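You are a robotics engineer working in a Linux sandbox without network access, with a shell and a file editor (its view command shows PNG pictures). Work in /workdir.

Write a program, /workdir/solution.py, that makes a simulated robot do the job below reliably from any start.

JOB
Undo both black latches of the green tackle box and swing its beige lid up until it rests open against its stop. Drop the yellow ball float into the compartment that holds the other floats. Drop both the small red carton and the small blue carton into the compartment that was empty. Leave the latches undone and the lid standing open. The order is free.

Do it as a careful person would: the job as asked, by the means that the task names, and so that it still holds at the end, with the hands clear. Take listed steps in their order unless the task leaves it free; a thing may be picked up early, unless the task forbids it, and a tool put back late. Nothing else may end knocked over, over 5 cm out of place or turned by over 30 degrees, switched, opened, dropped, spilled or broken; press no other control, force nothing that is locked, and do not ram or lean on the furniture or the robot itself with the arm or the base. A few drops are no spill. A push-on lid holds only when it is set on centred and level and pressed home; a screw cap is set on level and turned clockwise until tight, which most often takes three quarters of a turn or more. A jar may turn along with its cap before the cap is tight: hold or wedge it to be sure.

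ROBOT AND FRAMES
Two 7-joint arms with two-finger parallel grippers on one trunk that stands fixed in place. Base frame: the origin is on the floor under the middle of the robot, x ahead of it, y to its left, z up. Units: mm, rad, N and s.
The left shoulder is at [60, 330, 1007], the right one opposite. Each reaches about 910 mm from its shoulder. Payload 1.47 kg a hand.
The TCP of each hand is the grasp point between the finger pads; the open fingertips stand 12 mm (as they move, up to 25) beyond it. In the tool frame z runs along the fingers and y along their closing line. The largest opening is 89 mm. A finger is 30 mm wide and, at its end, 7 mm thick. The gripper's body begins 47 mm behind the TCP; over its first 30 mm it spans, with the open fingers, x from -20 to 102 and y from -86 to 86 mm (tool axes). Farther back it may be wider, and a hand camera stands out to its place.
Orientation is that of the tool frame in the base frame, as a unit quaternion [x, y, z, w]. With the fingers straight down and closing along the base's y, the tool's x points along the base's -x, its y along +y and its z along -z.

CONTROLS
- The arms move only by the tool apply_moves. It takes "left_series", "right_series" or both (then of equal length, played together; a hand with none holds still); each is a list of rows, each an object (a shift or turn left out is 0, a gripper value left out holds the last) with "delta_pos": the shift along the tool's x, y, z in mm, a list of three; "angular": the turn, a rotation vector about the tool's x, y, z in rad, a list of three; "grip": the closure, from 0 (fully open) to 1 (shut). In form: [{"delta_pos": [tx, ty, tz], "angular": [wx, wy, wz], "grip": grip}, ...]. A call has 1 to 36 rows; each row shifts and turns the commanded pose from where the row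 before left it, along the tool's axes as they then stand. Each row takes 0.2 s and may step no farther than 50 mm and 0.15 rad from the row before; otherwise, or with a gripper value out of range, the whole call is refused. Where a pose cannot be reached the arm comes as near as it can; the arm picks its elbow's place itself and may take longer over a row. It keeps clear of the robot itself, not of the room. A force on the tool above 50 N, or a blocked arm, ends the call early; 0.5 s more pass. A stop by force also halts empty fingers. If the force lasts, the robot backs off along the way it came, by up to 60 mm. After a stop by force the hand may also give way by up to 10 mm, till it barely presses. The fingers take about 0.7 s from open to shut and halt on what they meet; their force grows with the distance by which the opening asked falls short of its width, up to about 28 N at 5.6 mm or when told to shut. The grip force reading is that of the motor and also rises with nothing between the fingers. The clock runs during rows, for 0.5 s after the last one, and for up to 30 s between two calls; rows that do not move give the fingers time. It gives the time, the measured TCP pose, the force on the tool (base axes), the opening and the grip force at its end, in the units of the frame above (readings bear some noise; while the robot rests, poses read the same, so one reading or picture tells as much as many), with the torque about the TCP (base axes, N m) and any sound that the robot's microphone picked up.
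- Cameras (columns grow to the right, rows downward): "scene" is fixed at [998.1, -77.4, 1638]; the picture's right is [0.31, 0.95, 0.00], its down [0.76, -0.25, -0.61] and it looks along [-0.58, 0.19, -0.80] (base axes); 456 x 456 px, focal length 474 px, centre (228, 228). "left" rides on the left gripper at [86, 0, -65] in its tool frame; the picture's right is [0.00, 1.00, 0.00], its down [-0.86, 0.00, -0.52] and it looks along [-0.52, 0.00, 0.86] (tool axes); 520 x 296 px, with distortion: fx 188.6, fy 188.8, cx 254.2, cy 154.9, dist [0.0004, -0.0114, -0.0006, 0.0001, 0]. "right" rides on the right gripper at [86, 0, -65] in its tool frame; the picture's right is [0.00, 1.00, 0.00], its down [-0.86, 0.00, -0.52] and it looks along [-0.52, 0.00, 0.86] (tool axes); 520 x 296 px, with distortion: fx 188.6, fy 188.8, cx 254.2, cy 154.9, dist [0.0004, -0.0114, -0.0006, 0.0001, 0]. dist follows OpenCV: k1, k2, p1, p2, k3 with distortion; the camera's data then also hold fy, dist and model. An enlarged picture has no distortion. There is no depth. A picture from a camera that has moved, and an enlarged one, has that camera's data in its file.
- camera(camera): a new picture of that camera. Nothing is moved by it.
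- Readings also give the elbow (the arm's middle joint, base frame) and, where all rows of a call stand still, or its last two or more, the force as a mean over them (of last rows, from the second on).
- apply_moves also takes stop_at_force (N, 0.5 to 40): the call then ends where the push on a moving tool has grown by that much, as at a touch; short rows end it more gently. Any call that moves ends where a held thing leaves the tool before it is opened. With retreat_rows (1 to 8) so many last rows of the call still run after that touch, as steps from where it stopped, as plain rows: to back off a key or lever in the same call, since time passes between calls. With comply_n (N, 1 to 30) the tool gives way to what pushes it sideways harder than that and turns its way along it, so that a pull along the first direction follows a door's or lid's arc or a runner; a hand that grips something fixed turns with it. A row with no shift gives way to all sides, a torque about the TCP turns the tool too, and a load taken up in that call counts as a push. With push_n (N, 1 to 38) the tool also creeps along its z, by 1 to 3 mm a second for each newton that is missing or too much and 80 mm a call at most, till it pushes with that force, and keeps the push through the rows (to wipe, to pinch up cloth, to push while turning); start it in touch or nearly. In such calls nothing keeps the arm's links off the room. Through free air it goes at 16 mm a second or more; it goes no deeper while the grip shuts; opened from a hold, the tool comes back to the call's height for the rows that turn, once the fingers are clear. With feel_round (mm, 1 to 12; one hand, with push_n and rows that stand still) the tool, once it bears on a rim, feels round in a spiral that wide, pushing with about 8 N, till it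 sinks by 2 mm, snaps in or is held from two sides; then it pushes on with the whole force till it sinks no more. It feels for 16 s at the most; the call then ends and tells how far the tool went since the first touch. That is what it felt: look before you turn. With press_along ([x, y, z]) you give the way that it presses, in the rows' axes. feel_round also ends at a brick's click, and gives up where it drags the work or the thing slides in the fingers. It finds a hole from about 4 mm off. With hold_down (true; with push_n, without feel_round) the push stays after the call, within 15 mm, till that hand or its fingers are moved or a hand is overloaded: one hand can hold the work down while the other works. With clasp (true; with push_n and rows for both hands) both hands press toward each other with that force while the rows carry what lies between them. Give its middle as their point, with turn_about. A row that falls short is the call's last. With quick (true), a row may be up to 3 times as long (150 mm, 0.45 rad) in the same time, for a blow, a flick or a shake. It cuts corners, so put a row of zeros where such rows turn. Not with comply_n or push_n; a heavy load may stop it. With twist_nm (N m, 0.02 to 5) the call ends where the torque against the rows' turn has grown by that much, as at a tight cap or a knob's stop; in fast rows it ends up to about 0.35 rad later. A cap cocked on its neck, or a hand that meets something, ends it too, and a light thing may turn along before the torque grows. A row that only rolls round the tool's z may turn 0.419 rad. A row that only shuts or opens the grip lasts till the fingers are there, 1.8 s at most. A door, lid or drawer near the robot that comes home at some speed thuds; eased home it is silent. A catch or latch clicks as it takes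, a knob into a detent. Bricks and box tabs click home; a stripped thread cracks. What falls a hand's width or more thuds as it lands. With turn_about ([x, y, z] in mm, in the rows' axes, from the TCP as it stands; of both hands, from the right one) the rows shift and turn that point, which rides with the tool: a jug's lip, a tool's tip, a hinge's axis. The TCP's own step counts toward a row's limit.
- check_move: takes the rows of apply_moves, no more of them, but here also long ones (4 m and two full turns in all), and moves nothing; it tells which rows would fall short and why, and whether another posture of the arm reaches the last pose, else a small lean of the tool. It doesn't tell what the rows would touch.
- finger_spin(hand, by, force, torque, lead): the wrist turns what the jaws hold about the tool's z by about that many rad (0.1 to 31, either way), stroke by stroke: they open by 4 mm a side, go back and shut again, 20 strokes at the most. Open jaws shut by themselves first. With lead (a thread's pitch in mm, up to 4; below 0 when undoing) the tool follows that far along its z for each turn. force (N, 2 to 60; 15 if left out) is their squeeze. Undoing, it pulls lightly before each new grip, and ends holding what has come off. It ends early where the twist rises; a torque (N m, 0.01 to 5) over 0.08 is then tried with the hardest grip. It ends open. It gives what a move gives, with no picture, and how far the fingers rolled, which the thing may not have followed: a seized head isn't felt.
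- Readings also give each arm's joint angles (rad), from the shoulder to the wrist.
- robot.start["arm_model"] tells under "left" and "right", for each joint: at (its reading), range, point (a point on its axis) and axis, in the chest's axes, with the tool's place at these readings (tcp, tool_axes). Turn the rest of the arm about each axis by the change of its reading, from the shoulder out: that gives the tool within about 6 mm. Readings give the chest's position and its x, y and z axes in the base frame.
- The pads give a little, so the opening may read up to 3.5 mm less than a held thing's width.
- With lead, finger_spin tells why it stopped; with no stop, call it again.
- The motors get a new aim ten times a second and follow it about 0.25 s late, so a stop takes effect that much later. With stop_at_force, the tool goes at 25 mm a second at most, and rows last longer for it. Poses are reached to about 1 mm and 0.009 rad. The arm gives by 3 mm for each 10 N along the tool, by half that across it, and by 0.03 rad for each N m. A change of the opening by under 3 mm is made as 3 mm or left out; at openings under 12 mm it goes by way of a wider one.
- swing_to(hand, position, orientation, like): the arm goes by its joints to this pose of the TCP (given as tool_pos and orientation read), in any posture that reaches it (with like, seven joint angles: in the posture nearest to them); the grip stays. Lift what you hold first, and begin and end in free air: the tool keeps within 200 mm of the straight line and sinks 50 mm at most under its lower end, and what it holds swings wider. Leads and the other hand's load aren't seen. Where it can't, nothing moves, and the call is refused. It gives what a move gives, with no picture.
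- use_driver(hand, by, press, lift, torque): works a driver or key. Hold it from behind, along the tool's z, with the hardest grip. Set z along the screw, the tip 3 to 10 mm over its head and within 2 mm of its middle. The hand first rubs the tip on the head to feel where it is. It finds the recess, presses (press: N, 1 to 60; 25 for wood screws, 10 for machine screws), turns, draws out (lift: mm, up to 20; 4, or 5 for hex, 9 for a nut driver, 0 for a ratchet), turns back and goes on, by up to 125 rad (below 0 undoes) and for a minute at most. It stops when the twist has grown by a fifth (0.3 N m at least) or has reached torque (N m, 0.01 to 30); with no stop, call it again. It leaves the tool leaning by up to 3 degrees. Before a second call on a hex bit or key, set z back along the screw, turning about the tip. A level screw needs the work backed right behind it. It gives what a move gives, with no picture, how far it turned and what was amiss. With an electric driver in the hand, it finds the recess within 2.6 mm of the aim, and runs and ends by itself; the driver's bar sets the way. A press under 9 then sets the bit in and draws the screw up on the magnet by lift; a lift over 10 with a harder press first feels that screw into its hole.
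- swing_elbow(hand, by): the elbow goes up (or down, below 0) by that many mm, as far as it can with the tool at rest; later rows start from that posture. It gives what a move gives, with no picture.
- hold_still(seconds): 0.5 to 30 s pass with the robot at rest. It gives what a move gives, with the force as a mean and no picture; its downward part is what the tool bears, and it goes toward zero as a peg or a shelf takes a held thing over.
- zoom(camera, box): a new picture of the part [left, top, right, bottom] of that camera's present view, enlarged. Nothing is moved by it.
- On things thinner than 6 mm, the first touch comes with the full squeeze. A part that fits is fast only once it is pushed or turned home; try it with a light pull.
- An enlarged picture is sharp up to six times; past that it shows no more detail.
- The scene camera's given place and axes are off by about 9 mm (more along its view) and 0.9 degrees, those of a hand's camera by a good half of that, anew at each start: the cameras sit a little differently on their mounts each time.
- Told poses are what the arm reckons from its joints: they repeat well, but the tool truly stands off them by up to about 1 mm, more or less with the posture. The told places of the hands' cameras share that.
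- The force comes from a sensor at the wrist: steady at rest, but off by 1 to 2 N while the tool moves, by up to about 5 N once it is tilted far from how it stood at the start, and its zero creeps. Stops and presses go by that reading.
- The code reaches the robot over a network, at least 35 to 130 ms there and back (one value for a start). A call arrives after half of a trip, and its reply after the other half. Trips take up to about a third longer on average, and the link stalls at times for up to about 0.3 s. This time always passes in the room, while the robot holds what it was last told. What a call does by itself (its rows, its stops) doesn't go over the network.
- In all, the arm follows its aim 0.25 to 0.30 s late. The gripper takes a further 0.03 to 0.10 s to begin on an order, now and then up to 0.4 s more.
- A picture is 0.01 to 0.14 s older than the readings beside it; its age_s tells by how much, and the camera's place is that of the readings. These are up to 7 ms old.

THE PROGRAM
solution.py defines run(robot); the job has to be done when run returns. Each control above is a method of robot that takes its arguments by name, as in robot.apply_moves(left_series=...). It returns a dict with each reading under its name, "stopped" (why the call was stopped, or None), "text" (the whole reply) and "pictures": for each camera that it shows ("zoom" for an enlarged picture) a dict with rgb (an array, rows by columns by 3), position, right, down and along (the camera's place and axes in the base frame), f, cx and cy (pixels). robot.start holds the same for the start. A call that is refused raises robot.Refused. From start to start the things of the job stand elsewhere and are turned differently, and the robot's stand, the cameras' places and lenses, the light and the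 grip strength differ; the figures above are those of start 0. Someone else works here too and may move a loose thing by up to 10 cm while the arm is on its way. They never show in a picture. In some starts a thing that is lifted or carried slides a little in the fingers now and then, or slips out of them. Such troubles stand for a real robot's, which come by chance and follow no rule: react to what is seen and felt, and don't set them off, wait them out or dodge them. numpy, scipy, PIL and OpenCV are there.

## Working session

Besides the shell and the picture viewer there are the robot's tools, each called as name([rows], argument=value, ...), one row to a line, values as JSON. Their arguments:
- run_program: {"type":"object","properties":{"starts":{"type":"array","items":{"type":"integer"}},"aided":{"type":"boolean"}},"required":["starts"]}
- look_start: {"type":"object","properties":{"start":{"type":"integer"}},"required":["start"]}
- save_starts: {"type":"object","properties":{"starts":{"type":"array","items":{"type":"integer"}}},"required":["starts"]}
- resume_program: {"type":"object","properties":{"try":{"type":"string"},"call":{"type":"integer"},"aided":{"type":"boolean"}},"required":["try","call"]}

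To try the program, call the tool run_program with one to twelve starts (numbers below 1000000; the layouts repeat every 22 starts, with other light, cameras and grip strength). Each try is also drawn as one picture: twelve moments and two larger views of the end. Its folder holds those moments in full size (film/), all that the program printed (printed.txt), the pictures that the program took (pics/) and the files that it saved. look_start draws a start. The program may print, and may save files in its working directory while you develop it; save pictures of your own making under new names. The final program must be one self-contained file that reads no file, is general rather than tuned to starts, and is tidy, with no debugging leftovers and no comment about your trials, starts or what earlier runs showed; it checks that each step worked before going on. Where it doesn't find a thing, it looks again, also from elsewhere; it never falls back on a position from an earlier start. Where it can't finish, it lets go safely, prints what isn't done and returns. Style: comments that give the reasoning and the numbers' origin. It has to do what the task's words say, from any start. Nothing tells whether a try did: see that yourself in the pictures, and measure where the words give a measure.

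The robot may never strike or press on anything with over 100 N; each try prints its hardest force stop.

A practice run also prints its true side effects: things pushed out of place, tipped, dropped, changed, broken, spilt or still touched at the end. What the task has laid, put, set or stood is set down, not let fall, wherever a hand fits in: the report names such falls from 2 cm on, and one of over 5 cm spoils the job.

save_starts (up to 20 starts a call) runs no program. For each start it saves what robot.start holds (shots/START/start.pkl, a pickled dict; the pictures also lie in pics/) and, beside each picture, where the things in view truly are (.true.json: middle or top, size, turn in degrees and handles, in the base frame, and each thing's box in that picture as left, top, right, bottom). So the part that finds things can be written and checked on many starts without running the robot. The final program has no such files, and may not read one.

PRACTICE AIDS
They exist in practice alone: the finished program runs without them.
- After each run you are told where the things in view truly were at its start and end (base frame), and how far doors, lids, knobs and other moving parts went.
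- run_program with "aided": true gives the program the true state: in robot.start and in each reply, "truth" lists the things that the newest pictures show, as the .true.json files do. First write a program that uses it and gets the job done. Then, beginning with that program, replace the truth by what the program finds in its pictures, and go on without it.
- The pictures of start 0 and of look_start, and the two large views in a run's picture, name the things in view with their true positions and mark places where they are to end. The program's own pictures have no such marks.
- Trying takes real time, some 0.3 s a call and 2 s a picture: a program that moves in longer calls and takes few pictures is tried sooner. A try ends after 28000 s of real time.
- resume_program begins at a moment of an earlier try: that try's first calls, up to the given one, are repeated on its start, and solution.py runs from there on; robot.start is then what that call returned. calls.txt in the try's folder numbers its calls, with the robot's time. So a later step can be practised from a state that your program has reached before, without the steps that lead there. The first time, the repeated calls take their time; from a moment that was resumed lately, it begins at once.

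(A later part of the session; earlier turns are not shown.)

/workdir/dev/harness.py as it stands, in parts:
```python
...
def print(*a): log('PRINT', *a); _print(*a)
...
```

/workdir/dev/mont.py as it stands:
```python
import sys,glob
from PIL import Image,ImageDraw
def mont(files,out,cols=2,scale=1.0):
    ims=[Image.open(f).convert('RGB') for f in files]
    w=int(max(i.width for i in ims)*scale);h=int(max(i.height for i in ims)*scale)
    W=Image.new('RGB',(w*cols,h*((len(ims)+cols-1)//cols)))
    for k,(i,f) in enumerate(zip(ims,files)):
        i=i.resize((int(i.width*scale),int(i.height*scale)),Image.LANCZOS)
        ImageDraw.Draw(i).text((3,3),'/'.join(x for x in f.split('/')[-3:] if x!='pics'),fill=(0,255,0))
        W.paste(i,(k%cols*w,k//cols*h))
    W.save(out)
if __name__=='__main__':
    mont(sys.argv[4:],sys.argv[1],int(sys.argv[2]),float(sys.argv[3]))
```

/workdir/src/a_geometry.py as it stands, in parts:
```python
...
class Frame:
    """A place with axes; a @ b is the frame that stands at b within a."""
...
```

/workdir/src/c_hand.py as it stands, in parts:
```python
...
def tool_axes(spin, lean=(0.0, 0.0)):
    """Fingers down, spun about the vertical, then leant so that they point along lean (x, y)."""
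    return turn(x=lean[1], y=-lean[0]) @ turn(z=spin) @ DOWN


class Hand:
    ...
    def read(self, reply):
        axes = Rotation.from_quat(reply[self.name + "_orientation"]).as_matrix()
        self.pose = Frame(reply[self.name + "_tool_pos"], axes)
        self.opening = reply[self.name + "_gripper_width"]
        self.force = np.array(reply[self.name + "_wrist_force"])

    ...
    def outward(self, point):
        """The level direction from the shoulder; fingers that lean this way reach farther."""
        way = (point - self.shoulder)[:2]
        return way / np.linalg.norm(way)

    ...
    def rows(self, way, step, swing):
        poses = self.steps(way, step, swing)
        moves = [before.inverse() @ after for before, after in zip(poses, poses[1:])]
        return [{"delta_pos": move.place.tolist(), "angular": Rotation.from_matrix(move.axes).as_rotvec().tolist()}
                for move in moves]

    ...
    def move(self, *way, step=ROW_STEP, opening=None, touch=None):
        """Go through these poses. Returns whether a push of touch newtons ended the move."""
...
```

run_program(starts=[0], aided=true)

```text
start 0: the program ran to its end; ended at 292 s after 220 calls; force stops 0; side effects: none; picture: runs/016_start0/film.png
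truly, at the start (base frame, mm): left tackle box latch middle [561.0, 145.0, 823.0], turned to -0.0 degrees (shut 0.0, open 80.0); right tackle box latch middle [561.0, -45.0, 823.0], turned to -0.0 degrees (shut 0.0, open 80.0); tackle box lid middle [649.0, 50.0, 827.0], turned to -0.0 degrees (shut 0.0, open 104.0); fishing float middle [656.0, -147.0, 778.0], turned -161.0 degrees; carton of swivels middle [539.0, -206.0, 770.0], turned -145.0 degrees; carton of snaps middle [652.0, 330.0, 770.0], turned 127.0 degrees
truly, at the end (base frame, mm): left tackle box latch middle [559.0, 140.0, 807.0], turned to 80.0 degrees (shut 0.0, open 80.0); right tackle box latch middle [561.0, -50.0, 807.0], turned to 80.0 degrees (shut 0.0, open 80.0); tackle box lid middle [781.0, 46.0, 907.0], turned to 104.0 degrees (shut 0.0, open 104.0); fishing float middle [666.0, -147.0, 778.0], turned -159.0 degrees; tackle box float compartment top [668.0, 45.0, 764.0], turned -90.0 degrees; carton of swivels middle [539.0, -206.0, 770.0], turned -145.0 degrees; tackle box flasher compartment top [669.0, -57.0, 764.0], turned -90.0 degrees; carton of snaps middle [652.0, 330.0, 770.0], turned 127.0 degrees; fishing float middle [618.0, 28.0, 782.0], turned -28.0 degrees; marker pen middle [816.0, -194.0, 779.0], turned -169.0 degrees; tackle box middle [668.0, 46.0, 791.0], turned -90.0 degrees; fishing float middle [668.0, 50.0, 782.0], turned -91.0 degrees; fishing float middle [718.0, 38.0, 782.0], turned -169.0 degrees; marker cap middle [825.0, -246.0, 780.0], turned -169.0 degrees; steel dish middle [815.0, 0.0, 771.0], turned -87.0 degrees; pierced flasher leaf middle [816.0, 0.0, 765.0], turned -85.0 degrees
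truly, parts that move: left tackle box latch turns from 0 (shut) to 80 (open) degrees: -0 at the start, -0 to 80 on the way, 80 at the end; right tackle box latch turns from 0 (shut) to 80 (open) degrees: -0 at the start, -0 to 80 on the way, 80 at the end; tackle box lid turns from 0 (shut) to 104 (open) degrees: -0 at the start, -0 to 104 on the way, 104 at the end
trying the yellow float again, since it could not be set down in the box and was put back
ion.py", line 1386, in run
    try: _run(Spy(robot))
         ~~~~^^^^^^^^^^^^
  File "solution.py", line 1314, in run
    Job(robot).do()
    ~~~~~~~~~~~~~^^
  File "solution.py", line 1308, in do
    self.stow(thing)
    ~~~~~~~~~^^^^^^^
  File "solution.py", line 1350, in g
    r = f(*a, **k)
  File "solution.py", line 1195, in stow
    self.locate(thing, hand)
    ~~~~~~~~~~~^^^^^^^^^^^^^
  File "solution.py", line 1350, in g
    r = f(*a, **k)
  File "solution.py", line 1187, in locate
    raise Trouble(f"the {thing.name} was not found")
<run_path>.Trouble: the yellow float was not found
```

```bash
cd /workdir && sed -n '36,400p' runs/016_start0/log.txt | cut -c1-230 | head -170
```

```text
   50 #26   mv l 8 [561.4, 75.5, 1005.7] F [-0.1, -0.1, -0.2] w 88.7 0.1 
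   50 #27 BOX True [651.8  47.7 759. ] 0.2 lid 0.0 latch [10, 10] | true [-0.0, -0.0, -0.0] hinge err [ 1.8 -2.  -1. ]
   50 #27 >> undo_latch
   53 #29   mv l 8 [399.1, 330.7, 1106.8] F [-0.6, 0.0, 0.5] w 88.7 0.1 
   58 #31   mv r 25 [677.4, 87.1, 902.0] F [-0.1, -0.6, 0.2] w 0.0 22.2 
   59 #32   mv r 1 [676.9, 87.1, 861.8] F [0.1, -0.1, 0.1] w 0.0 22.7 
   61 #33   mv r 1 [677.2, 87.4, 852.2] F [0.2, 0.4, 0.8] w 0.0 22.8 ['stopped in row 1 (right hand): the force on the tool changed by as much as was asked; the commanded pose now l']
   63 #34   mv r 6 [679.3, 88.8, 851.4] F [-7.7, -6.2, 28.6] w 0.0 22.7 
   66 #36   mv l 8 [559.7, 120.6, 1007.0] F [-0.4, 0.0, 0.4] w 0.0 22.4 
   66 #37 BOX True [653.8  49.7 759. ] 0.2 lid 0.0 latch [10, 10] | true [-0.0, -0.0, -0.0] hinge err [ 1.8 -1.9 -1. ]
   66 #37 >> pull_latch
   68 #39   mv l 3 [601.2, 143.7, 886.6] F [-0.4, -0.3, 0.4] w 0.0 22.5 
   68 #40   mv l 1 [600.7, 144.4, 863.4] F [-0.2, 0.0, 0.1] w 0.0 22.9 
   70 #41   mv l 1 [601.6, 144.3, 857.7] F [-0.5, 0.9, 1.9] w 0.0 22.8 ['stopped in row 1 (left hand): the force on the tool changed by as much as was asked; the commanded pose now li']
   73 #42   mv l 14 [548.9, 144.7, 858.1] F [-0.1, 0.3, 0.2] w 0.0 22.9 
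   75 #43   mv l 6 [534.6, 144.8, 843.4] F [0.4, 0.6, 3.4] w 0.0 22.1 
   76 #44   mv l 2 [533.9, 144.9, 902.1] F [0.1, 0.2, 0.0] w 0.0 22.3 
   78 #46   mv l 3 [562.6, 122.1, 1007.6] F [0.2, 0.4, 0.0] w 0.0 22.7 
   78 #47 BOX True [654.6  50.5 759. ] 0.2 lid 0.0 latch [80, 10] | true [-0.0, 80.0, -0.0] hinge err [ 1.6 -1.1 -1. ]
   79 #48   mv r 2 [677.8, 88.7, 895.9] F [0.1, -0.5, 0.5] w 0.0 22.6 
   84 #50   mv r 25 [400.7, -331.3, 1106.1] F [0.0, 0.0, 0.2] w 0.0 22.8 
   87 #52   mv l 2 [565.1, 78.1, 1006.7] F [0.0, 0.0, 0.2] w 88.7 0.0 
   87 #53 BOX True [654.4  50.3 759. ] 0.2 lid 0.0 latch [75, 10] | true [-0.0, 80.0, -0.0] hinge err [ 1.4 -1.5 -1. ]
   87 #53 >> undo_latch
   94 #55   mv l 29 [679.3, 10.2, 902.8] F [0.2, 0.0, 0.2] w 0.0 18.7 
   94 #56   mv l 1 [679.2, 10.5, 862.6] F [0.2, 0.5, 0.2] w 0.0 18.7 
   96 #57   mv l 1 [679.1, 9.8, 852.0] F [0.3, 0.2, 0.9] w 0.0 18.9 ['stopped in row 1 (left hand): the force on the tool changed by as much as was asked; the commanded pose now li']
   98 #58   mv l 6 [680.2, 9.3, 851.3] F [-9.4, 6.3, 30.3] w 0.0 18.4 
  100 #60   mv r 8 [568.5, -31.6, 1006.2] F [0.6, -0.4, -0.3] w 0.0 22.9 
  100 #61 BOX True [656.9  50.4 759. ] 0.1 lid 0.0 latch [80, 10] | true [-0.0, 80.0, -0.0] hinge err [ 1.9 -0.4 -1. ]
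  100 #61 >> pull_latch
  102 #63   mv r 3 [606.1, -45.3, 886.3] F [-0.1, -0.3, 0.0] w 0.0 23.0 
  104 #64   mv r 1 [606.6, -45.3, 863.0] F [-0.1, -0.3, -0.1] w 0.0 22.8 
  105 #65   mv r 1 [607.1, -45.1, 857.9] F [0.7, -0.4, 1.2] w 0.0 21.8 ['stopped in row 1 (right hand): the force on the tool changed by as much as was asked; the commanded pose now l']
  108 #66   mv r 15 [552.6, -44.8, 859.0] F [0.1, -0.1, 0.1] w 0.0 22.7 
  110 #67   mv r 6 [538.8, -45.0, 844.8] F [1.2, -0.9, 4.7] w 0.0 21.8 
  111 #68   mv r 2 [537.8, -45.4, 902.5] F [0.1, -0.2, 0.1] w 0.0 22.9 
  113 #70   mv r 3 [569.8, -29.5, 1007.9] F [-0.2, -0.2, 0.0] w 0.0 23.1 
  113 #71 BOX True [654.8  45.8 759. ] -0.6 lid 0.0 latch [80, 80] | true [-0.0, 80.0, 80.0] hinge err [ 1.8 -1.  -1. ]
  114 #72   mv l 2 [679.5, 9.3, 898.9] F [0.0, 0.0, 0.1] w 0.0 18.9 
  121 #74   mv l 25 [402.1, 329.7, 1108.8] F [0.1, 0.1, -0.2] w 0.0 19.1 
  123 #76   mv r 1 [570.1, 12.1, 1006.7] F [0.0, 0.0, 0.1] w 88.7 0.2 
  123 #77 BOX True [655.2  45.8 759. ] -0.6 lid 0.0 latch [80, 80] | true [-0.0, 80.0, 80.0] hinge err [ 2.1 -1.2 -1. ]
  123 #77 >> raise_lid
  126 #79   mv r 9 [400.6, -331.6, 1106.0] F [0.0, 0.1, 0.3] w 88.7 0.0 
  129 #81   mv l 12 [515.3, 47.6, 871.6] F [-0.2, 0.1, -0.2] w 77.7 0.1 
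  130 #83   mv l 1 [529.0, 47.5, 856.8] F [-0.1, 0.2, -0.2] w 77.7 0.0 
  131 #84   mv l 1 [546.2, 47.4, 839.8] F [0.0, 0.0, 0.1] w 77.7 0.0 
  133 #85   mv l 1 [546.2, 47.6, 839.7] F [-1.2, 0.1, 0.3] w 60.0 17.4 
  147 #86   mv l 21 [773.8, 44.3, 1014.8] F [-0.8, 1.3, -2.9] w 60.0 17.2 
  148 #87   mv l 1 [773.9, 44.2, 1013.8] F [0.0, -0.1, -0.1] w 77.7 0.0 
  149 #88   mv l 2 [741.6, 44.5, 1064.6] F [0.2, 0.1, -0.1] w 77.7 0.1 
  151 #90   mv l 5 [566.1, 73.3, 1006.6] F [0.3, 0.2, -0.1] w 88.7 0.0 
  151 #91 BOX False [655.2  45.8 759. ] -0.6 lid 104.0 latch [80, 80] | true [98.5, 80.0, 80.0] hinge err [-10.9   0.8  -1. ]
  153 #93   mv l 2 [559.8, 63.7, 1085.3] F [0.2, 0.6, -0.5] w 88.7 0.0 
  153 #94 BOX True [674.5  42.3 759. ] 0.2 lid 97.0 latch [80, 80] | true [98.5, 80.0, 80.0] hinge err [ 8.5 -1.4 -1. ]
  153 #94 >> raise_lid
  155 #96   mv l 5 [751.7, 42.4, 1054.2] F [0.1, 0.3, 0.1] w 77.7 0.1 
  156 #98   mv l 1 [763.4, 42.2, 1037.9] F [0.0, 0.1, -0.1] w 77.7 0.0 
  158 #99   mv l 1 [777.4, 42.0, 1016.7] F [-0.1, 0.2, -0.1] w 77.7 0.0 
  159 #100   mv l 1 [777.3, 41.6, 1017.0] F [-0.3, 1.4, 0.2] w 60.0 17.4 
  164 #101   mv l 21 [791.7, 46.3, 1014.3] F [-0.3, -1.1, -0.3] w 60.0 16.6 
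  166 #102   mv l 1 [791.7, 46.3, 1014.3] F [-0.1, 0.2, -0.2] w 78.9 0.0 
  167 #103   mv l 2 [759.1, 43.3, 1065.5] F [0.1, -0.1, -0.1] w 78.9 0.1 
  169 #105   mv l 5 [585.7, 68.8, 1007.1] F [0.0, 0.6, 0.0] w 88.7 0.1 
  169 #106 BOX True [669.5  43.7 759. ] 0.7 lid 102.0 latch [75, 80] | true [104.0, 80.0, 80.0] hinge err [ 1.5 -1.2 -1. ]
  169 #106 >> read_bays
  170 #108   mv l 2 [646.2, 43.8, 977.1] F [0.1, 0.0, 0.5] w 88.7 0.1 
  170 #109 BAY -102.0 0.000 []
  170 #109 BAY 0.0 0.336 ['err [ 0.5 -1.7 -1. ] yaw 0 tilt 0', 'err [ 2.5 -2.  -1. ] yaw 0 tilt 0', 'err [-2.5 -1.9 -1. ] yaw 0 tilt 0']
  170 #109 BAY 102.0 0.083 []
  170 #109 >> stow
  174 #111   mv l 9 [402.4, 331.4, 1105.7] F [0.0, 0.4, 0.2] w 88.7 0.1 
  177 #113   mv r 8 [654.9, -151.6, 934.6] F [0.2, -0.1, -0.1] w 88.7 0.0 
  177 #114   seen blue carton [('0.75', [549.0, -194.0, 785.0], 26)] err [ 9.6 12.5 15. ] yaw -88 tilt 0
  177 #114   seen red carton [] 
  177 #114   seen yellow float [('0.92', [657.0, -148.0, 774.0], 0)] err [ 0.9 -1.2 -1. ] yaw 0 tilt 0
  177 #114 LOCATED yellow float [ 656.9 -148.2  774. ] 0.92 err [ 0.9 -1.2 -1. ] yaw 0 tilt 0 bay None
  177 #116   CHECK right hand would fall short: row 7, 8 (row 7: joint 1 at its end (1 is at the shoulder); short by 40.0 mm and 0.017 rad; another posture of the arm reaches the last pose)
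  177 #117   CHECK right hand would fall short: row 7, 8 (row 7: joint 1 at its end (1 is at the shoulder); short by 43.0 mm and 0.017 rad; another posture of the arm reaches the last pose)
  177 #118   CHECK right hand would fall short: row 7, 8 (row 7: joint 1 at its end (1 is at the shoulder); short by 46.0 mm and 0.087 rad; another posture of the arm reaches the last pose)
  177 #119 LANDING (array([44. , 24. , 39.8]), array([ 20.5,  12.5, -89.1]))
  177 #119 GRASP right [ 656.9 -148.2  788.7] [  0.    0.  -93.3] 30.0 48 1
  177 #119 >> pick
  184 #121   mv r 12 [656.7, -147.3, 848.1] F [0.3, 0.0, 0.0] w 48.7 0.0 
  184 #122 PRE 0.96 0.8 err [ 0.3 -0.6 -1. ] yaw 0 tilt 0
  185 #123   mv r 1 [655.8, -146.4, 832.4] F [0.0, 0.1, 0.1] w 48.7 0.0 
  187 #124   mv r 2 [655.8, -146.6, 787.5] F [0.2, -0.2, 0.1] w 48.7 0.1 
  188 #125   mv r 1 [655.8, -146.9, 787.4] F [0.2, -0.2, 0.3] w 30.7 18.4 
  188 #125 >> put
  190 #126   mv r 4 [655.7, -147.3, 875.2] F [0.2, -0.1, -0.2] w 30.7 18.5 
  190 #127 LOAD 0.89 [-0.6  0.  -2.6] apart 2.6 err [ 0.2 -1.6  1.4] yaw 0 tilt 0
  190 #128   CHECK right hand would fall short: row 1 (row 1: joint 1 at its end (1 is at the shoulder); short by 4.0 mm and 0.0 rad; another posture of the arm reaches the last pose)
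  190 #129   CHECK right hand would fall short: row 1, 2 (row 1: joint 1 at its end (1 is at the shoulder); short by 18.0 mm and 0.017 rad; another posture of the arm reaches the last pose)
  190 #130   CHECK right hand would fall short: row 1, 2 (row 1: joint 1 at its end (1 is at the shoulder); short by 48.0 mm and 0.017 rad; another posture of the arm reaches the last pose)
  190 #131   CHECK right hand would fall short: row 1, 2 (row 1: joint 1 at its end (1 is at the shoulder); short by 47.0 mm and 0.017 rad; another posture of the arm reaches the last pose)
  190 #131 LANDING None
  194 #133   mv r 1 [655.7, -147.2, 874.9] F [0.2, -0.1, -0.1] w 30.7 18.6 
  198 #134   mv r 2 [655.4, -146.7, 787.8] F [0.2, -0.2, 0.1] w 29.9 16.5 
  198 #134 >> release
  199 #135   mv r 1 [655.4, -146.6, 787.9] F [0.1, -0.1, 0.0] w 48.4 0.1 
  201 #136   mv r 4 [655.8, -146.6, 869.9] F [0.2, -0.1, 0.1] w 48.4 0.1 
  201 #136 PRINT trying the yellow float again, since it could not be set down in the box and was put back
  204 #138   mv r 12 [651.6, -149.7, 933.8] F [0.2, 0.0, -0.1] w 88.4 0.0 
  204 #139   seen blue carton [('0.76', [548.0, -194.0, 785.0], 26)] err [ 9.  12.5 15. ] yaw -88 tilt 0
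  204 #139   seen red carton [] 
  204 #139   seen yellow float [('0.81', [670.0, -148.0, 774.0], 0)] err [ 4.3 -0.6 -1. ] yaw 0 tilt 42
  207 #141   mv r 2 [637.0, -158.6, 930.2] F [0.1, 0.0, 0.0] w 88.4 0.0 
  207 #142   seen blue carton [] 
  207 #142   seen red carton [] 
  207 #142   seen yellow float [('0.77', [672.0, -147.0, 774.0], 0)] err [ 6.1 -0.4 -1. ] yaw 0 tilt 42
  210 #144   mv r 10 [645.7, -157.9, 931.0] F [-0.1, -0.2, 0.1] w 88.4 0.0 
  210 #145   seen blue carton [('0.91', [539.0, -208.0, 769.0], 10)] err [-0.3 -1.8 -1. ] yaw 2 tilt 0
  210 #145   seen red carton [] 
  210 #145   seen yellow float [('0.85', [668.0, -148.0, 774.0], 0)] err [ 2.3 -1.1 -1. ] yaw 0 tilt 42
  214 #147   mv r 12 [599.1, -168.7, 916.9] F [0.0, 0.0, 0.2] w 88.4 0.1 
  214 #148   seen blue carton [('0.67', [537.0, -192.0, 785.0], 26)] err [-2.3 13.9 15. ] yaw 89 tilt 0
  214 #148   seen red carton [] 
  214 #148   seen yellow float [('0.66', [675.0, -147.0, 774.0], 0)] err [ 9.   0.2 -1. ] yaw 0 tilt 42
  217 #150   mv r 5 [589.4, -247.8, 1031.7] F [0.3, -0.3, 0.2] w 88.4 0.1 
  217 #151   seen yellow float [('0.79', [672.0, -146.0, 774.0], 0)] err [ 5.7  1.5 -1. ] yaw 0 tilt 42
  219 #153   mv r 4 [667.7, -147.3, 933.7] F [0.3, -0.2, 0.2] w 88.4 0.0 
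  219 #154   seen blue carton [] 
  219 #154   seen red carton [] 
  219 #154   seen yellow float [('0.84', [670.0, -148.0, 774.0], 0)] err [ 3.8 -0.6 -1. ] yaw 0 tilt 42
  221 #156   mv r 2 [635.9, -157.2, 929.8] F [0.0, 0.0, -0.5] w 88.4 0.1 
  221 #157   seen blue carton [] 
  221 #157   seen red carton [] 
  221 #157   seen yellow float [('0.76', [672.0, -148.0, 774.0], 0)] err [ 6.1 -0.8 -1. ] yaw 0 tilt 42
  225 #159   mv r 10 [646.4, -158.3, 931.0] F [0.4, -0.4, -0.2] w 88.4 0.0 
  225 #160   seen blue carton [('0.91', [539.0, -208.0, 769.0], 10)] err [ 0.3 -2.1 -1. ] yaw 2 tilt 0
  225 #160   seen red carton [] 
  225 #160   seen yellow float [('0.86', [668.0, -148.0, 774.0], 0)] err [ 2.2 -0.6 -1. ] yaw 0 tilt 42
  229 #162   mv r 12 [599.4, -168.8, 916.6] F [0.0, -0.4, 0.3] w 88.4 0.0 
  229 #163   seen blue carton [('0.63', [540.0, -189.0, 777.0], 18)] err [ 0.9 17.3  7. ] yaw 90 tilt 0
  229 #163   seen red carton [] 
  229 #163   seen yellow float [('0.66', [676.0, -146.0, 774.0], 0)] err [10.1  0.6 -1. ] yaw 0 tilt 42
  232 #165   mv r 9 [399.4, -328.9, 1105.7] F [0.2, -0.1, -0.1] w 88.4 0.0 
  235 #167   mv l 8 [563.4, 43.8, 1032.7] F [0.0, -0.2, 0.2] w 88.7 0.0 
  235 #168   seen yellow float [('0.67', [670.0, -151.0, 774.0], 0)] err [ 4.4 -4.1 -1. ] yaw 0 tilt 42
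  238 #170   mv l 8 [400.6, 331.7, 1107.7] F [0.3, -0.3, 0.0] w 88.7 0.0 
  241 #172   mv r 9 [665.8, -152.1, 933.6] F [0.1, 0.1, 0.2] w 88.4 0.0 
  241 #173   seen blue carton [] 
  241 #173   seen red carton [] 
  241 #173   seen yellow float [('0.83', [670.0, -148.0, 774.0], 0)] err [ 3.7 -1.  -1. ] yaw 0 tilt 42
  243 #175   mv r 2 [636.0, -157.6, 929.3] F [0.1, -0.3, -0.2] w 88.4 0.1 
  243 #176   seen blue carton [] 
  243 #176   seen red carton [] 
  243 #176   seen yellow float [('0.77', [672.0, -147.0, 774.0], 0)] err [ 6.1 -0.3 -1. ] yaw 0 tilt 42
  247 #178   mv r 10 [645.9, -157.4, 931.3] F [0.4, -0.1, -0.2] w 88.4 0.0 
  247 #179   seen blue carton [('0.91', [539.0, -208.0, 769.0], 10)] err [-0.3 -1.9 -1. ] yaw 3 tilt 0
  247 #179   seen red carton [] 
  247 #179   seen yellow float [('0.85', [668.0, -148.0, 774.0], 0)] err [ 2.2 -0.9 -1. ] yaw 0 tilt 42
  251 #181   mv r 12 [599.7, -168.0, 917.4] F [0.4, 0.0, 0.0] w 88.4 0.0 
  251 #182   seen blue carton [('0.63', [540.0, -189.0, 777.0], 18)] err [ 0.7 16.5  7. ] yaw 89 tilt 0
  251 #182   seen red carton [] 
  251 #182   seen yellow float [('0.66', [676.0, -147.0, 774.0], 0)] err [ 9.5 -0.5 -1. ] yaw 0 tilt 42
  254 #184   mv r 7 [682.4, -359.7, 1031.3] F [0.4, -0.3, 0.0] w 88.4 0.0 
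  254 #185   seen yellow float [('0.85', [668.0, -145.0, 774.0], 0)] err [ 1.8  2.4 -1. ] yaw 0 tilt 42
  257 #187   mv r 6 [664.3, -147.8, 934.0] F [0.2, 0.0, 0.0] w 88.4 0.1 
  257 #188   seen blue carton [] 
  257 #188   seen red carton [] 
  257 #188   seen yellow float [('0.82', [670.0, -148.0, 774.0], 0)] err [ 3.7 -1.  -1. ] yaw 0 tilt 42
  260 #190   mv r 2 [636.7, -158.9, 930.3] F [0.1, -0.2, 0.2] w 88.4 0.0 
  260 #191   seen blue carton [] 
  260 #191   seen red carton [] 
  260 #191   seen yellow float [('0.77', [672.0, -147.0, 774.0], 0)] err [ 5.8 -0.3 -1. ] yaw 0 tilt 42
  264 #193   mv r 10 [645.4, -158.0, 931.2] F [0.2, -0.3, 0.0] w 88.4 0.1 
  264 #194   seen blue carton [('0.91', [539.0, -208.0, 769.0], 10)] err [-0.  -1.9 -1. ] yaw 2 tilt 0
  264 #194   seen red carton [] 
```

View /workdir/runs/016_start0/film.png

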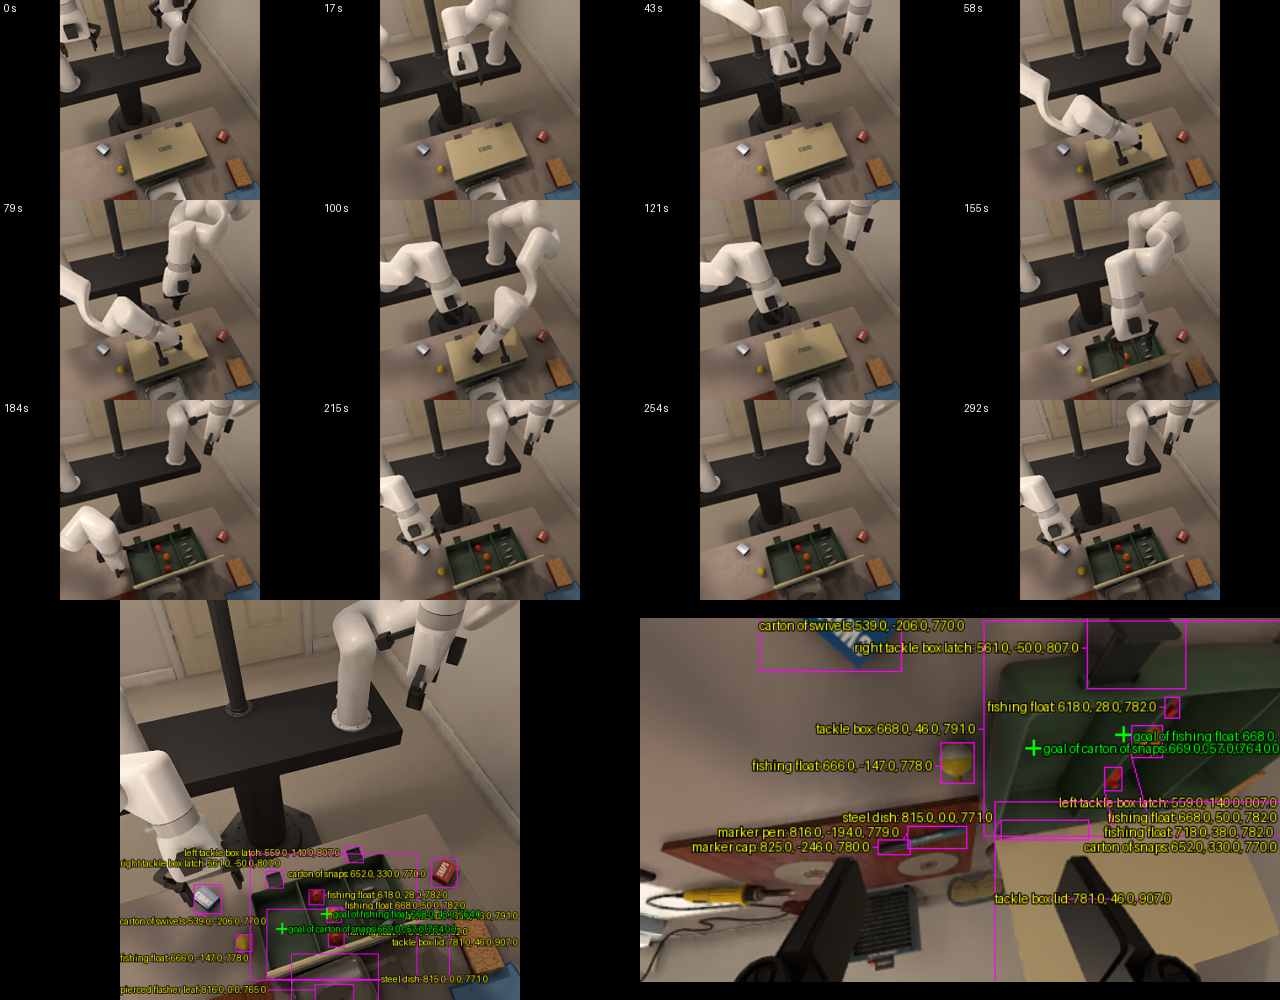

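```bash
cd /workdir
python3 - <<'EOF'
import pickle,numpy as np
np.set_printoptions(precision=3,suppress=True,linewidth=200)
s=pickle.load(open('/workdir/shots/0/start.pkl','rb'))
print([k for k in s])
for h in ('left','right'):
    m=s['arm_model'][h]
    for k,v in m.items(): print(h,k,np.array(v).round(3).tolist())
EOF
ls runs/016_start0/pics | grep png | tr '\n' ' '; head -c 600 runs/016_start0/calls.txt
```

```text
['stopped', 'text', 'time_s', 'left_tool_pos', 'left_orientation', 'left_wrist_force', 'left_moment', 'left_gripper_width', 'left_grip_force', 'left_joint angles', 'left_elbow', 'right_tool_pos', 'right_orientation', 'right_wrist_force', 'right_moment', 'right_gripper_width', 'right_grip_force', 'right_joint angles', 'right_elbow', 'chest position', 'chest axes', 'pictures', 'arm_model']
left at [1.308, -0.477, -0.522, 1.688, -0.242, 1.868, -2.378]
left range [[-3.054, 3.054], [-2.025, 2.059], [-3.054, 3.054], [-0.052, 3.159], [-3.054, 3.054], [-1.658, 3.107], [-3.054, 3.054]]
left point [[60.0, 330.0, 0.0], [60.0, 330.0, 0.0], [25.0, 460.0, 260.2], [60.8, 427.8, 281.2], [294.3, 229.8, 453.1], [294.3, 229.8, 453.1], [349.2, 177.2, 356.1]]
left axis [[0.0, 0.0, -1.0], [0.966, 0.26, 0.0], [0.12, -0.444, -0.888], [0.722, 0.653, -0.229], [-0.691, 0.662, -0.292], [0.692, 0.722, 0.0], [0.0, -0.0, 1.0]]
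000_left.png 000_right.png 000_scene.png 006_left.png 010_left.png 013_left.png 020_right.png 024_right.png 027_right.png 034_left.png 047_left.png 058_left.png 066_left.png 076_right.png 087_right.png 095_right.png 111_left.png 114_left.png 128_left.png 131_left.png 137_right.png 146_right.png 151_right.png 165_right.png 168_right.png 171_right.png 174_right.png 178_right.png 181_right.png 184_right.png 187_right.png 191_right.png 196_left.png 202_right.png 205_right.png 208_right.png 211_right.png 215_right.png 218_right.png 221_right.png 224_right.png 228_right.png 233_left.png 236_left.png 239_scene.png 242_right.png 245_right.png 248_right.png 251_right.png 1 3.4 s apply_moves
2 5.2 s apply_moves
3 5.4 s check_move
4 8.1 s apply_moves
5 8.1 s camera
6 8.3 s check_move
7 12.2 s apply_moves
8 12.2 s camera
9 12.4 s check_move
10 17.1 s apply_moves
11 17.2 s camera
12 17.3 s check_move
13 22.2 s apply_moves
14 22.3 s check_move
15 24.8 s apply_moves
16 24.9 s camera
17 25.0 s check_move
18 28.9 s apply_moves
19 29.0 s camera
20 29.1 s check_move
21 33.8 s apply_moves
22 33.9 s camera
23 42.6 s check_move
24 47.6 s apply_moves
25 47.8 s check_move
26 50.1 s apply_moves
27 50.1 s camera
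28 50.4 s check_move
29 52.6 s apply_moves
30 52.8 s check_move
3Traceback (most recent call last):
  File "<stdin>", line 7, in <module>
numpy._core._exceptions._UFuncOutputCastingError: Cannot cast ufunc 'multiply' output from dtype('float64') to dtype('bool') with casting rule 'same_kind'
```

```bash
cd /workdir && python3 - <<'EOF'
import pickle,numpy as np
s=pickle.load(open('/workdir/shots/0/start.pkl','rb'))
m=s['arm_model']['right']
for k,v in m.items(): print(k,v)
EOF
sed -n '125,160p' runs/016_start0/calls.txt | tr '\n' ';'
python3 dev/mont.py m.png 2 1.6 runs/016_start0/pics/{111_left,114_left,128_left,131_left,137_right,151_right}.png
cat > solution.py <<'EOF'
def run(robot):
    s=robot.start
    for k in s:
        if 'joint' in k or 'elbow' in k or 'pos' in k: print(k,s[k])
    r=robot.hold_still(seconds=0.5)
    print(r['text'])
EOF
```

```text
at [1.22574, -0.46408, -0.48241, 1.80083, -0.2131, 1.75406, -2.39302]
range [[-3.05433, 3.05433], [-2.02458, 2.05949], [-3.05433, 3.05433], [-0.05236, 3.15905], [-3.05433, 3.05433], [-1.65806, 3.10669], [-3.05433, 3.05433]]
point [[60.0, -330.0, 0.0], [60.0, -330.0, 0.0], [15.6, -453.4, 262.0], [52.6, -422.5, 282.8], [300.4, -214.8, 419.7], [300.4, -214.8, 419.7], [356.1, -163.1, 322.7]]
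axis [[0.0, 0.0, 1.0], [-0.9411, 0.3382, 0.0], [-0.1514, -0.4213, 0.8942], [-0.6934, 0.69, 0.2077], [0.7205, 0.6691, 0.1823], [-0.6805, 0.7328, -0.0002], [0.0002, -0.0002, -1.0]]
slides [False, False, False, False, False, False, False]
tcp [356.1, -163.1, 172.9]
tool_axes [[-1.0, 0.0002, -0.0002], [0.0002, 1.0, -0.0002], [0.0002, -0.0002, -1.0]]
125 188.2 s apply_moves;126 189.6 s apply_moves;127 189.7 s camera;128 192.3 s check_move;129 192.4 s check_move;130 192.5 s check_move;131 192.6 s check_move;132 192.8 s check_move;133 193.6 s apply_moves;134 197.7 s apply_moves;135 199.0 s apply_moves;136 200.6 s apply_moves;137 200.9 s check_move;138 203.9 s apply_moves;139 204.0 s camera;140 205.1 s check_move;141 206.9 s apply_moves;142 207.0 s camera;143 207.8 s check_move;144 210.5 s apply_moves;145 210.6 s camera;146 211.1 s check_move;147 214.2 s apply_moves;148 214.3 s camera;149 215.3 s check_move;150 217.0 s apply_moves;151 217.1 s camera;152 217.5 s check_move;153 219.2 s apply_moves;154 219.3 s camera;155 220.2 s check_move;156 221.3 s apply_moves;157 221.3 s camera;158 222.2 s check_move;159 224.9 s apply_moves;160 225.0 s camera;
```

resume_program(try="016_start0", call=151)

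```text
start 0: the program ran to its end; ended at 218 s after 1 calls; force stops 0; side effects: none; picture: runs/017_start0/film.png
truly, at the start (base frame, mm): left tackle box latch middle [561.0, 145.0, 823.0], turned to -0.0 degrees (shut 0.0, open 80.0); right tackle box latch middle [561.0, -45.0, 823.0], turned to -0.0 degrees (shut 0.0, open 80.0); tackle box lid middle [649.0, 50.0, 827.0], turned to -0.0 degrees (shut 0.0, open 104.0); fishing float middle [656.0, -147.0, 778.0], turned -161.0 degrees; carton of swivels middle [539.0, -206.0, 770.0], turned -145.0 degrees; carton of snaps middle [652.0, 330.0, 770.0], turned 127.0 degrees
truly, at the end (base frame, mm): left tackle box latch middle [559.0, 140.0, 807.0], turned to 80.0 degrees (shut 0.0, open 80.0); right tackle box latch middle [561.0, -50.0, 807.0], turned to 80.0 degrees (shut 0.0, open 80.0); tackle box lid middle [781.0, 46.0, 907.0], turned to 104.0 degrees (shut 0.0, open 104.0); fishing float middle [666.0, -147.0, 778.0], turned -159.0 degrees; tackle box float compartment top [668.0, 45.0, 764.0], turned -90.0 degrees; carton of swivels middle [539.0, -206.0, 770.0], turned -145.0 degrees; tackle box flasher compartment top [669.0, -57.0, 764.0], turned -90.0 degrees; carton of snaps middle [652.0, 330.0, 770.0], turned 127.0 degrees; marker cap middle [825.0, -246.0, 780.0], turned -169.0 degrees; marker pen middle [816.0, -194.0, 779.0], turned -169.0 degrees; fishing float middle [618.0, 28.0, 782.0], turned -28.0 degrees; tackle box middle [668.0, 46.0, 791.0], turned -90.0 degrees; fishing float middle [668.0, 50.0, 782.0], turned -91.0 degrees; fishing float middle [718.0, 38.0, 782.0], turned -169.0 degrees; teak board middle [900.0, -315.0, 766.0], turned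 -90.0 degrees; steel dish middle [815.0, 0.0, 771.0], turned -87.0 degrees
truly, parts that move: left tackle box latch turns from 0 (shut) to 80 (open) degrees: -0 at the start, -0 to 80 on the way, 80 at the end; right tackle box latch turns from 0 (shut) to 80 (open) degrees: -0 at the start, -0 to 80 on the way, 80 at the end; tackle box lid turns from 0 (shut) to 104 (open) degrees: -0 at the start, -0 to 104 on the way, 104 at the end
left_tool_pos [403.2, 332.1, 1106.0]
left_joint angles [1.728, -1.189, -0.789, 1.976, -0.831, 2.039, -1.461]
left_elbow [137.0, 579.0, 1150.0]
right_tool_pos [589.4, -247.8, 1031.7]
right_joint angles [2.241, -0.923, -1.435, 1.545, -0.916, 1.691, -2.19]
right_elbow [242.9, -477.0, 1190.1]
chest position [-0.1, -0.1, 1007.0]
time_s: 218.2
left_tool_pos: [403.3, 332.1, 1106.0]
left_orientation: [-0.377, 0.926, -0.002, 0.0]
left_wrist_force: [0.1, -0.1, 0.1]
left_mean force: [0.11, -0.15, 0.02]
left_moment: [0.0, 0.02, 0.0]
left_gripper_width: 88.7
left_grip_force: 0.1
left_joint angles: [1.728, -1.19, -0.789, 1.976, -0.831, 2.039, -1.461]
left_elbow: [137.0, 579.0, 1150.0]
right_tool_pos: [589.3, -247.9, 1031.4]
right_orientation: [0.109, 0.994, 0.002, -0.001]
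right_wrist_force: [0.3, -0.1, 0.1]
right_mean force: [0.2, -0.07, 0.05]
right_moment: [0.03, 0.04, -0.02]
right_gripper_width: 88.4
right_grip_force: 0.1
right_joint angles: [2.243, -0.922, -1.436, 1.545, -0.916, 1.693, -2.19]
right_elbow: [242.9, -477.0, 1190.1]
chest position: [-0.1, -0.1, 1007.0]
chest axes: [[1.0, 0.0, 0.0], [0.0, 1.0, 0.0], [0.0, 0.0, 1.0]]
```

View /workdir/m.png

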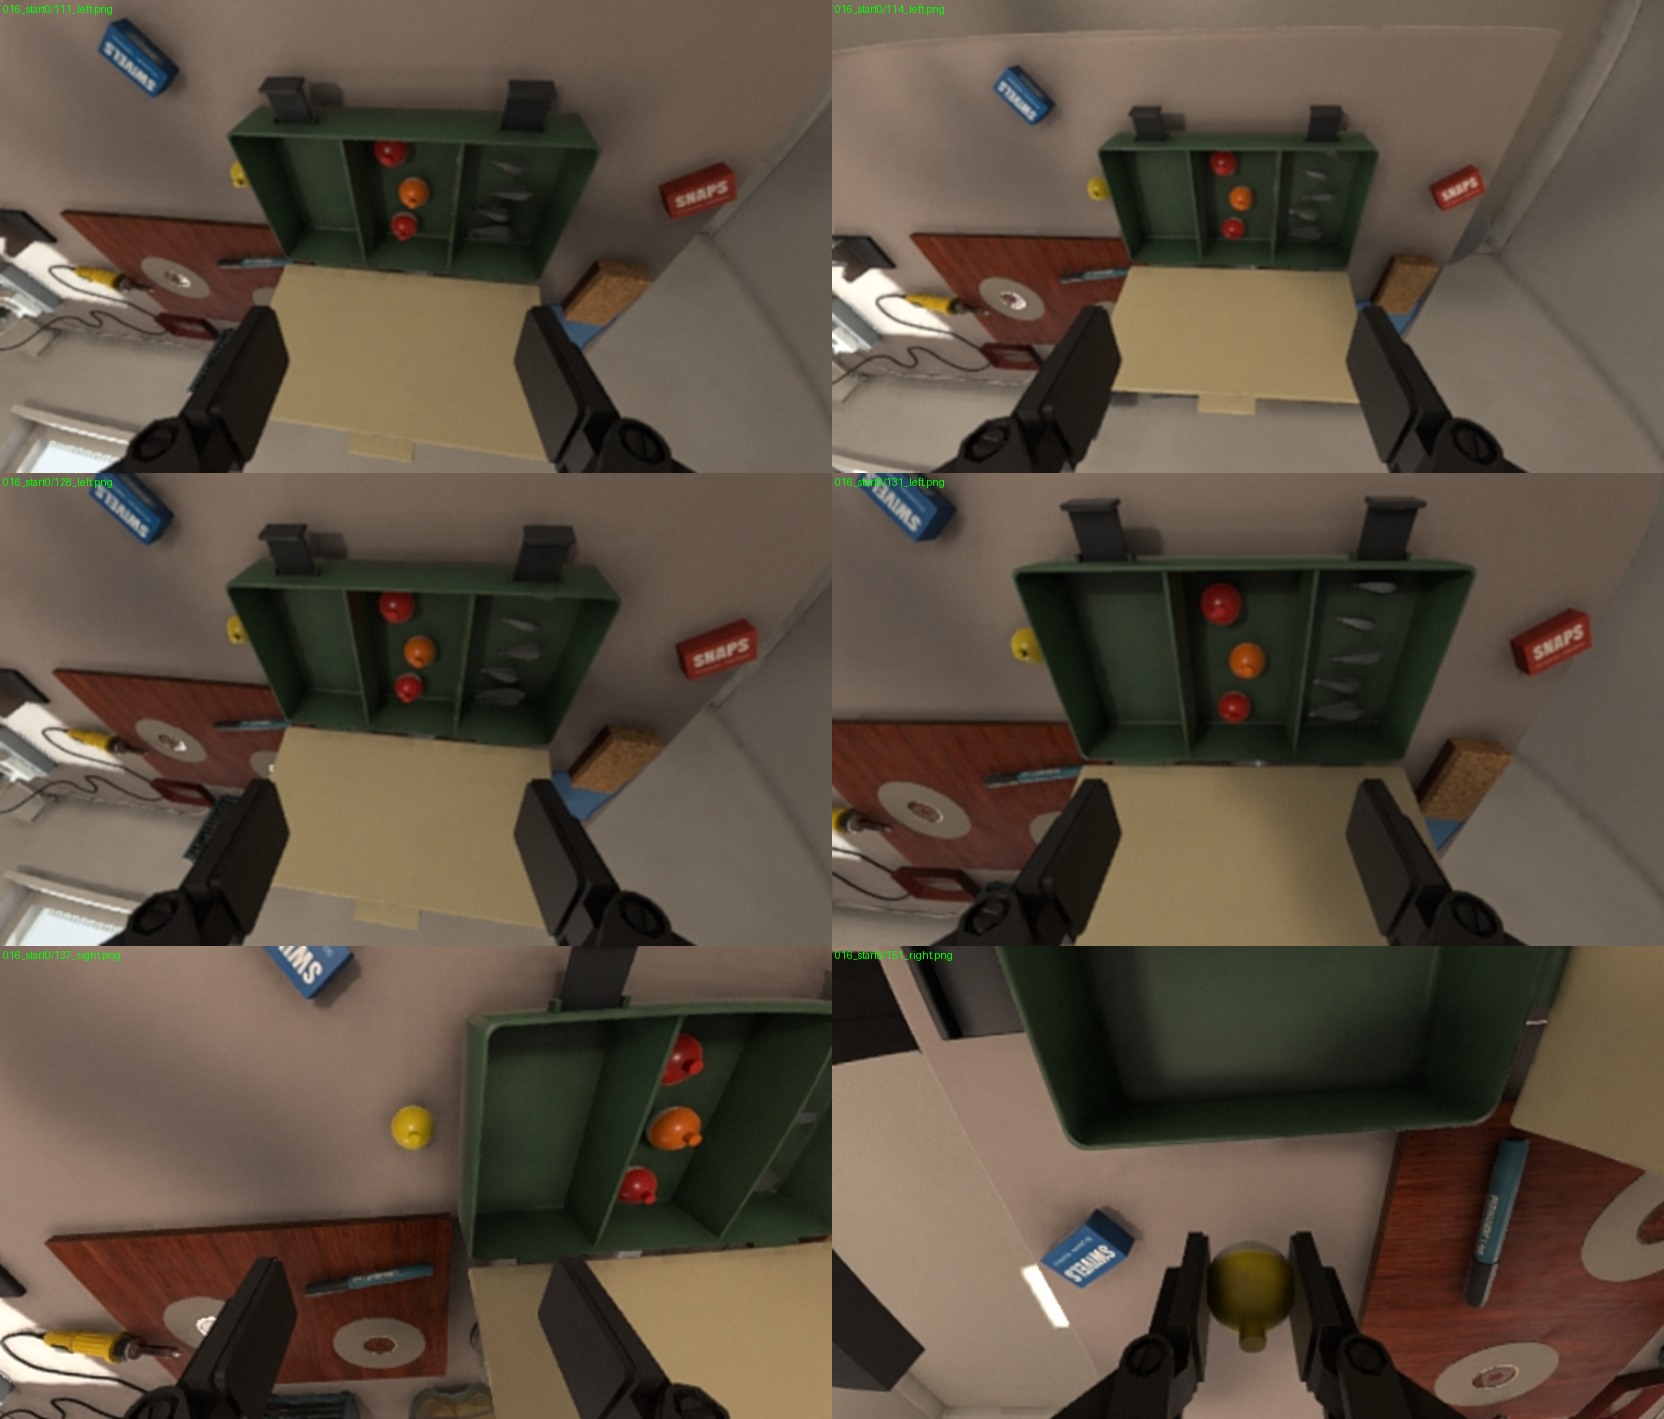

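```bash
cd /workdir && cat > dev/e_flip.py <<'EOF'

def run(robot):
    np.set_printoptions(precision=2, suppress=True, linewidth=200)
    hands = [Hand(robot, 'left'), Hand(robot, 'right')]
    def show(tag, h, r=None):
        r = r or robot.hold_still(seconds=0.5)
        print(tag, h.name, r['time_s'], r[h.name + '_tool_pos'], r[h.name + '_joint angles'], r[h.name + '_elbow'], r['stopped'])
    for h in hands:
        q = np.array(robot.start[h.name + '_joint angles'])
        like = q * (1, -1, 1, 1, 1, 1, 1) + (-np.pi, 0, np.pi, 0, 0, 0, 0)
        try:
            r = robot.swing_to(hand=h.name, position=h.rest.place.tolist(), orientation=Rotation.from_matrix(h.rest.axes).as_quat().tolist(), like=like.tolist())
            h.read(r); h.aim = h.pose
            show('flip', h, r); print([l for l in r['text'].split('\n') if not l.startswith(('left', 'right', 'chest', 'time'))])
        except robot.Refused as e:
            print('refused', e)
    for h in hands:
        for p, spin, lean in (((650, -30 * h.side, 1000), 90, 0), ((650, -50 * h.side, 880), 90, 0), ((650, -100 * h.side, 880), 90, 8), ((600, 200 * h.side, 900), 0, 10), ((650, 330 * h.side, 900), 180, 0)):
            g = Frame(p, tool_axes(spin * h.side, lean * h.outward(np.array(p))))
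            t = robot.check_move(**{h.name + '_series': h.rows([g], 250, 30)})['text']
            print(p, t[:150])
            if 'every row' in t:
                h.move(g); show('  at', h)
        h.move(h.rest); show('rest', h)
EOF
cat src/*.py dev/e_flip.py > solution.py
```

```text
(no output)
```

run_program(starts=[0], aided=true)

```text
start 0: the program ran to its end; ended at 56 s after 32 calls; force stops 0; side effects: none; picture: runs/018_start0/film.png
truly, at the start (base frame, mm): left tackle box latch middle [561.0, 145.0, 823.0], turned to -0.0 degrees (shut 0.0, open 80.0); right tackle box latch middle [561.0, -45.0, 823.0], turned to -0.0 degrees (shut 0.0, open 80.0); tackle box lid middle [649.0, 50.0, 827.0], turned to -0.0 degrees (shut 0.0, open 104.0); fishing float middle [656.0, -147.0, 778.0], turned -161.0 degrees; carton of swivels middle [539.0, -206.0, 770.0], turned -145.0 degrees; carton of snaps middle [652.0, 330.0, 770.0], turned 127.0 degrees
truly, at the end (base frame, mm): left tackle box latch middle [561.0, 145.0, 823.0], turned to -0.0 degrees (shut 0.0, open 80.0); right tackle box latch middle [561.0, -45.0, 823.0], turned to -0.0 degrees (shut 0.0, open 80.0); tackle box lid middle [649.0, 50.0, 827.0], turned to -0.0 degrees (shut 0.0, open 104.0); fishing float middle [656.0, -147.0, 778.0], turned -161.0 degrees; carton of swivels middle [539.0, -206.0, 770.0], turned -145.0 degrees; carton of snaps middle [652.0, 330.0, 770.0], turned 127.0 degrees
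truly, parts that move: left tackle box latch turns from 0 (shut) to 80 (open) degrees: -0 at the start, -0 to -0 on the way, -0 at the end; right tackle box latch turns from 0 (shut) to 80 (open) degrees: -0 at the start, -0 to -0 on the way, -0 at the end; tackle box lid turns from 0 (shut) to 104 (open) degrees: -0 at the start, -0 to -0 on the way, -0 at the end
flip left 4.6 [399.9, 330.5, 1107.0] [-2.033, 0.712, 2.419, 2.049, -0.449, 1.655, -1.878] [19.1, 489.9, 1255.1] None
[]
flip right 9.2 [399.7, -330.0, 1106.7] [-2.098, 0.675, 2.447, 2.053, -0.412, 1.634, -1.915] [12.9, -478.1, 1261.2] None
[]
(650, -30, 1000) left hand would fall short: row 2 (row 2: the arm is stretched; short by 16.0 mm and 0.035 rad; no clear posture reaches the last pose from here; it d
(650, -50, 880) every row is in reach
  at left 13.4 [649.8, -50.5, 880.6] [-2.306, -1.105, 2.407, 0.733, 0.651, 1.466, -1.201] [272.9, 146.0, 1104.0] None
(650, -100, 880) every row is in reach
  at left 16.5 [649.6, -100.3, 880.3] [-2.201, -1.084, 2.388, 0.836, 0.693, 1.279, -1.178] [252.0, 127.1, 1109.7] None
(600, 200, 900) every row is in reach
  at left 20.7 [600.6, 200.6, 899.5] [-2.374, -0.281, 2.574, 1.99, 0.22, 0.749, -3.056] [168.8, 264.0, 1276.0] None
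(650, 330, 900) every row is in reach
  at left 27.4 [650.3, 329.8, 900.3] [-2.36, -0.744, 2.079, 1.58, 0.675, 1.229, -0.403] [246.0, 209.2, 1205.0] None
rest left 33.3 [400.6, 329.4, 1107.9] [-1.93, 0.761, 2.379, 2.033, -0.501, 1.696, -1.813] [32.9, 506.0, 1244.9] None
(650, 30, 1000) right hand would fall short: row 2 (row 2: the arm is stretched; short by 13.0 mm and 0.017 rad; no clear posture reaches the last pose from here; it 
(650, 50, 880) every row is in reach
  at right 37.6 [649.8, 50.5, 879.8] [-2.316, -1.075, 2.484, 0.764, 0.572, 1.429, -1.189] [271.9, -147.9, 1110.0] None
(650, 100, 880) every row is in reach
  at right 40.0 [649.0, 100.7, 880.2] [-2.215, -1.049, 2.466, 0.867, 0.618, 1.239, -1.164] [251.0, -129.9, 1116.9] None
(600, -200, 900) every row is in reach
  at right 44.3 [599.8, -199.9, 900.5] [-2.365, -0.278, 2.569, 1.993, 0.222, 0.749, -3.06] [167.9, -264.0, 1277.0] None
(650, -330, 900) every row is in reach
  at right 51.0 [650.3, -330.2, 900.1] [-2.361, -0.74, 2.084, 1.581, 0.674, 1.225, -0.403] [245.8, -210.0, 1206.1] None
rest right 56.2 [400.2, -330.9, 1107.9] [-1.927, 0.77, 2.375, 2.033, -0.504, 1.7, -1.817] [31.9, -508.1, 1243.9] None
```

```bash
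cd /workdir && sed -i 's/        like = q \* .*/        like = np.array([0, -0.2, 0, 2.0, 0, 1.5, -2.3])/' dev/e_flip.py && sed -i 's/((650, -30 \* h.side, 1000), 90, 0), /((600, -30 * h.side, 1000), 90, 10), /; s/((650, 330 \* h.side, 900), 180, 0))/((650, 330 * h.side, 900), 180, 0), ((700, 480 * h.side, 850), 60, 0), ((480, 200 * h.side, 850), 0, 0), ((650, -100 * h.side, 880), 90, 8))/' dev/e_flip.py && cat src/*.py dev/e_flip.py > solution.py
```

```text
(no output)
```

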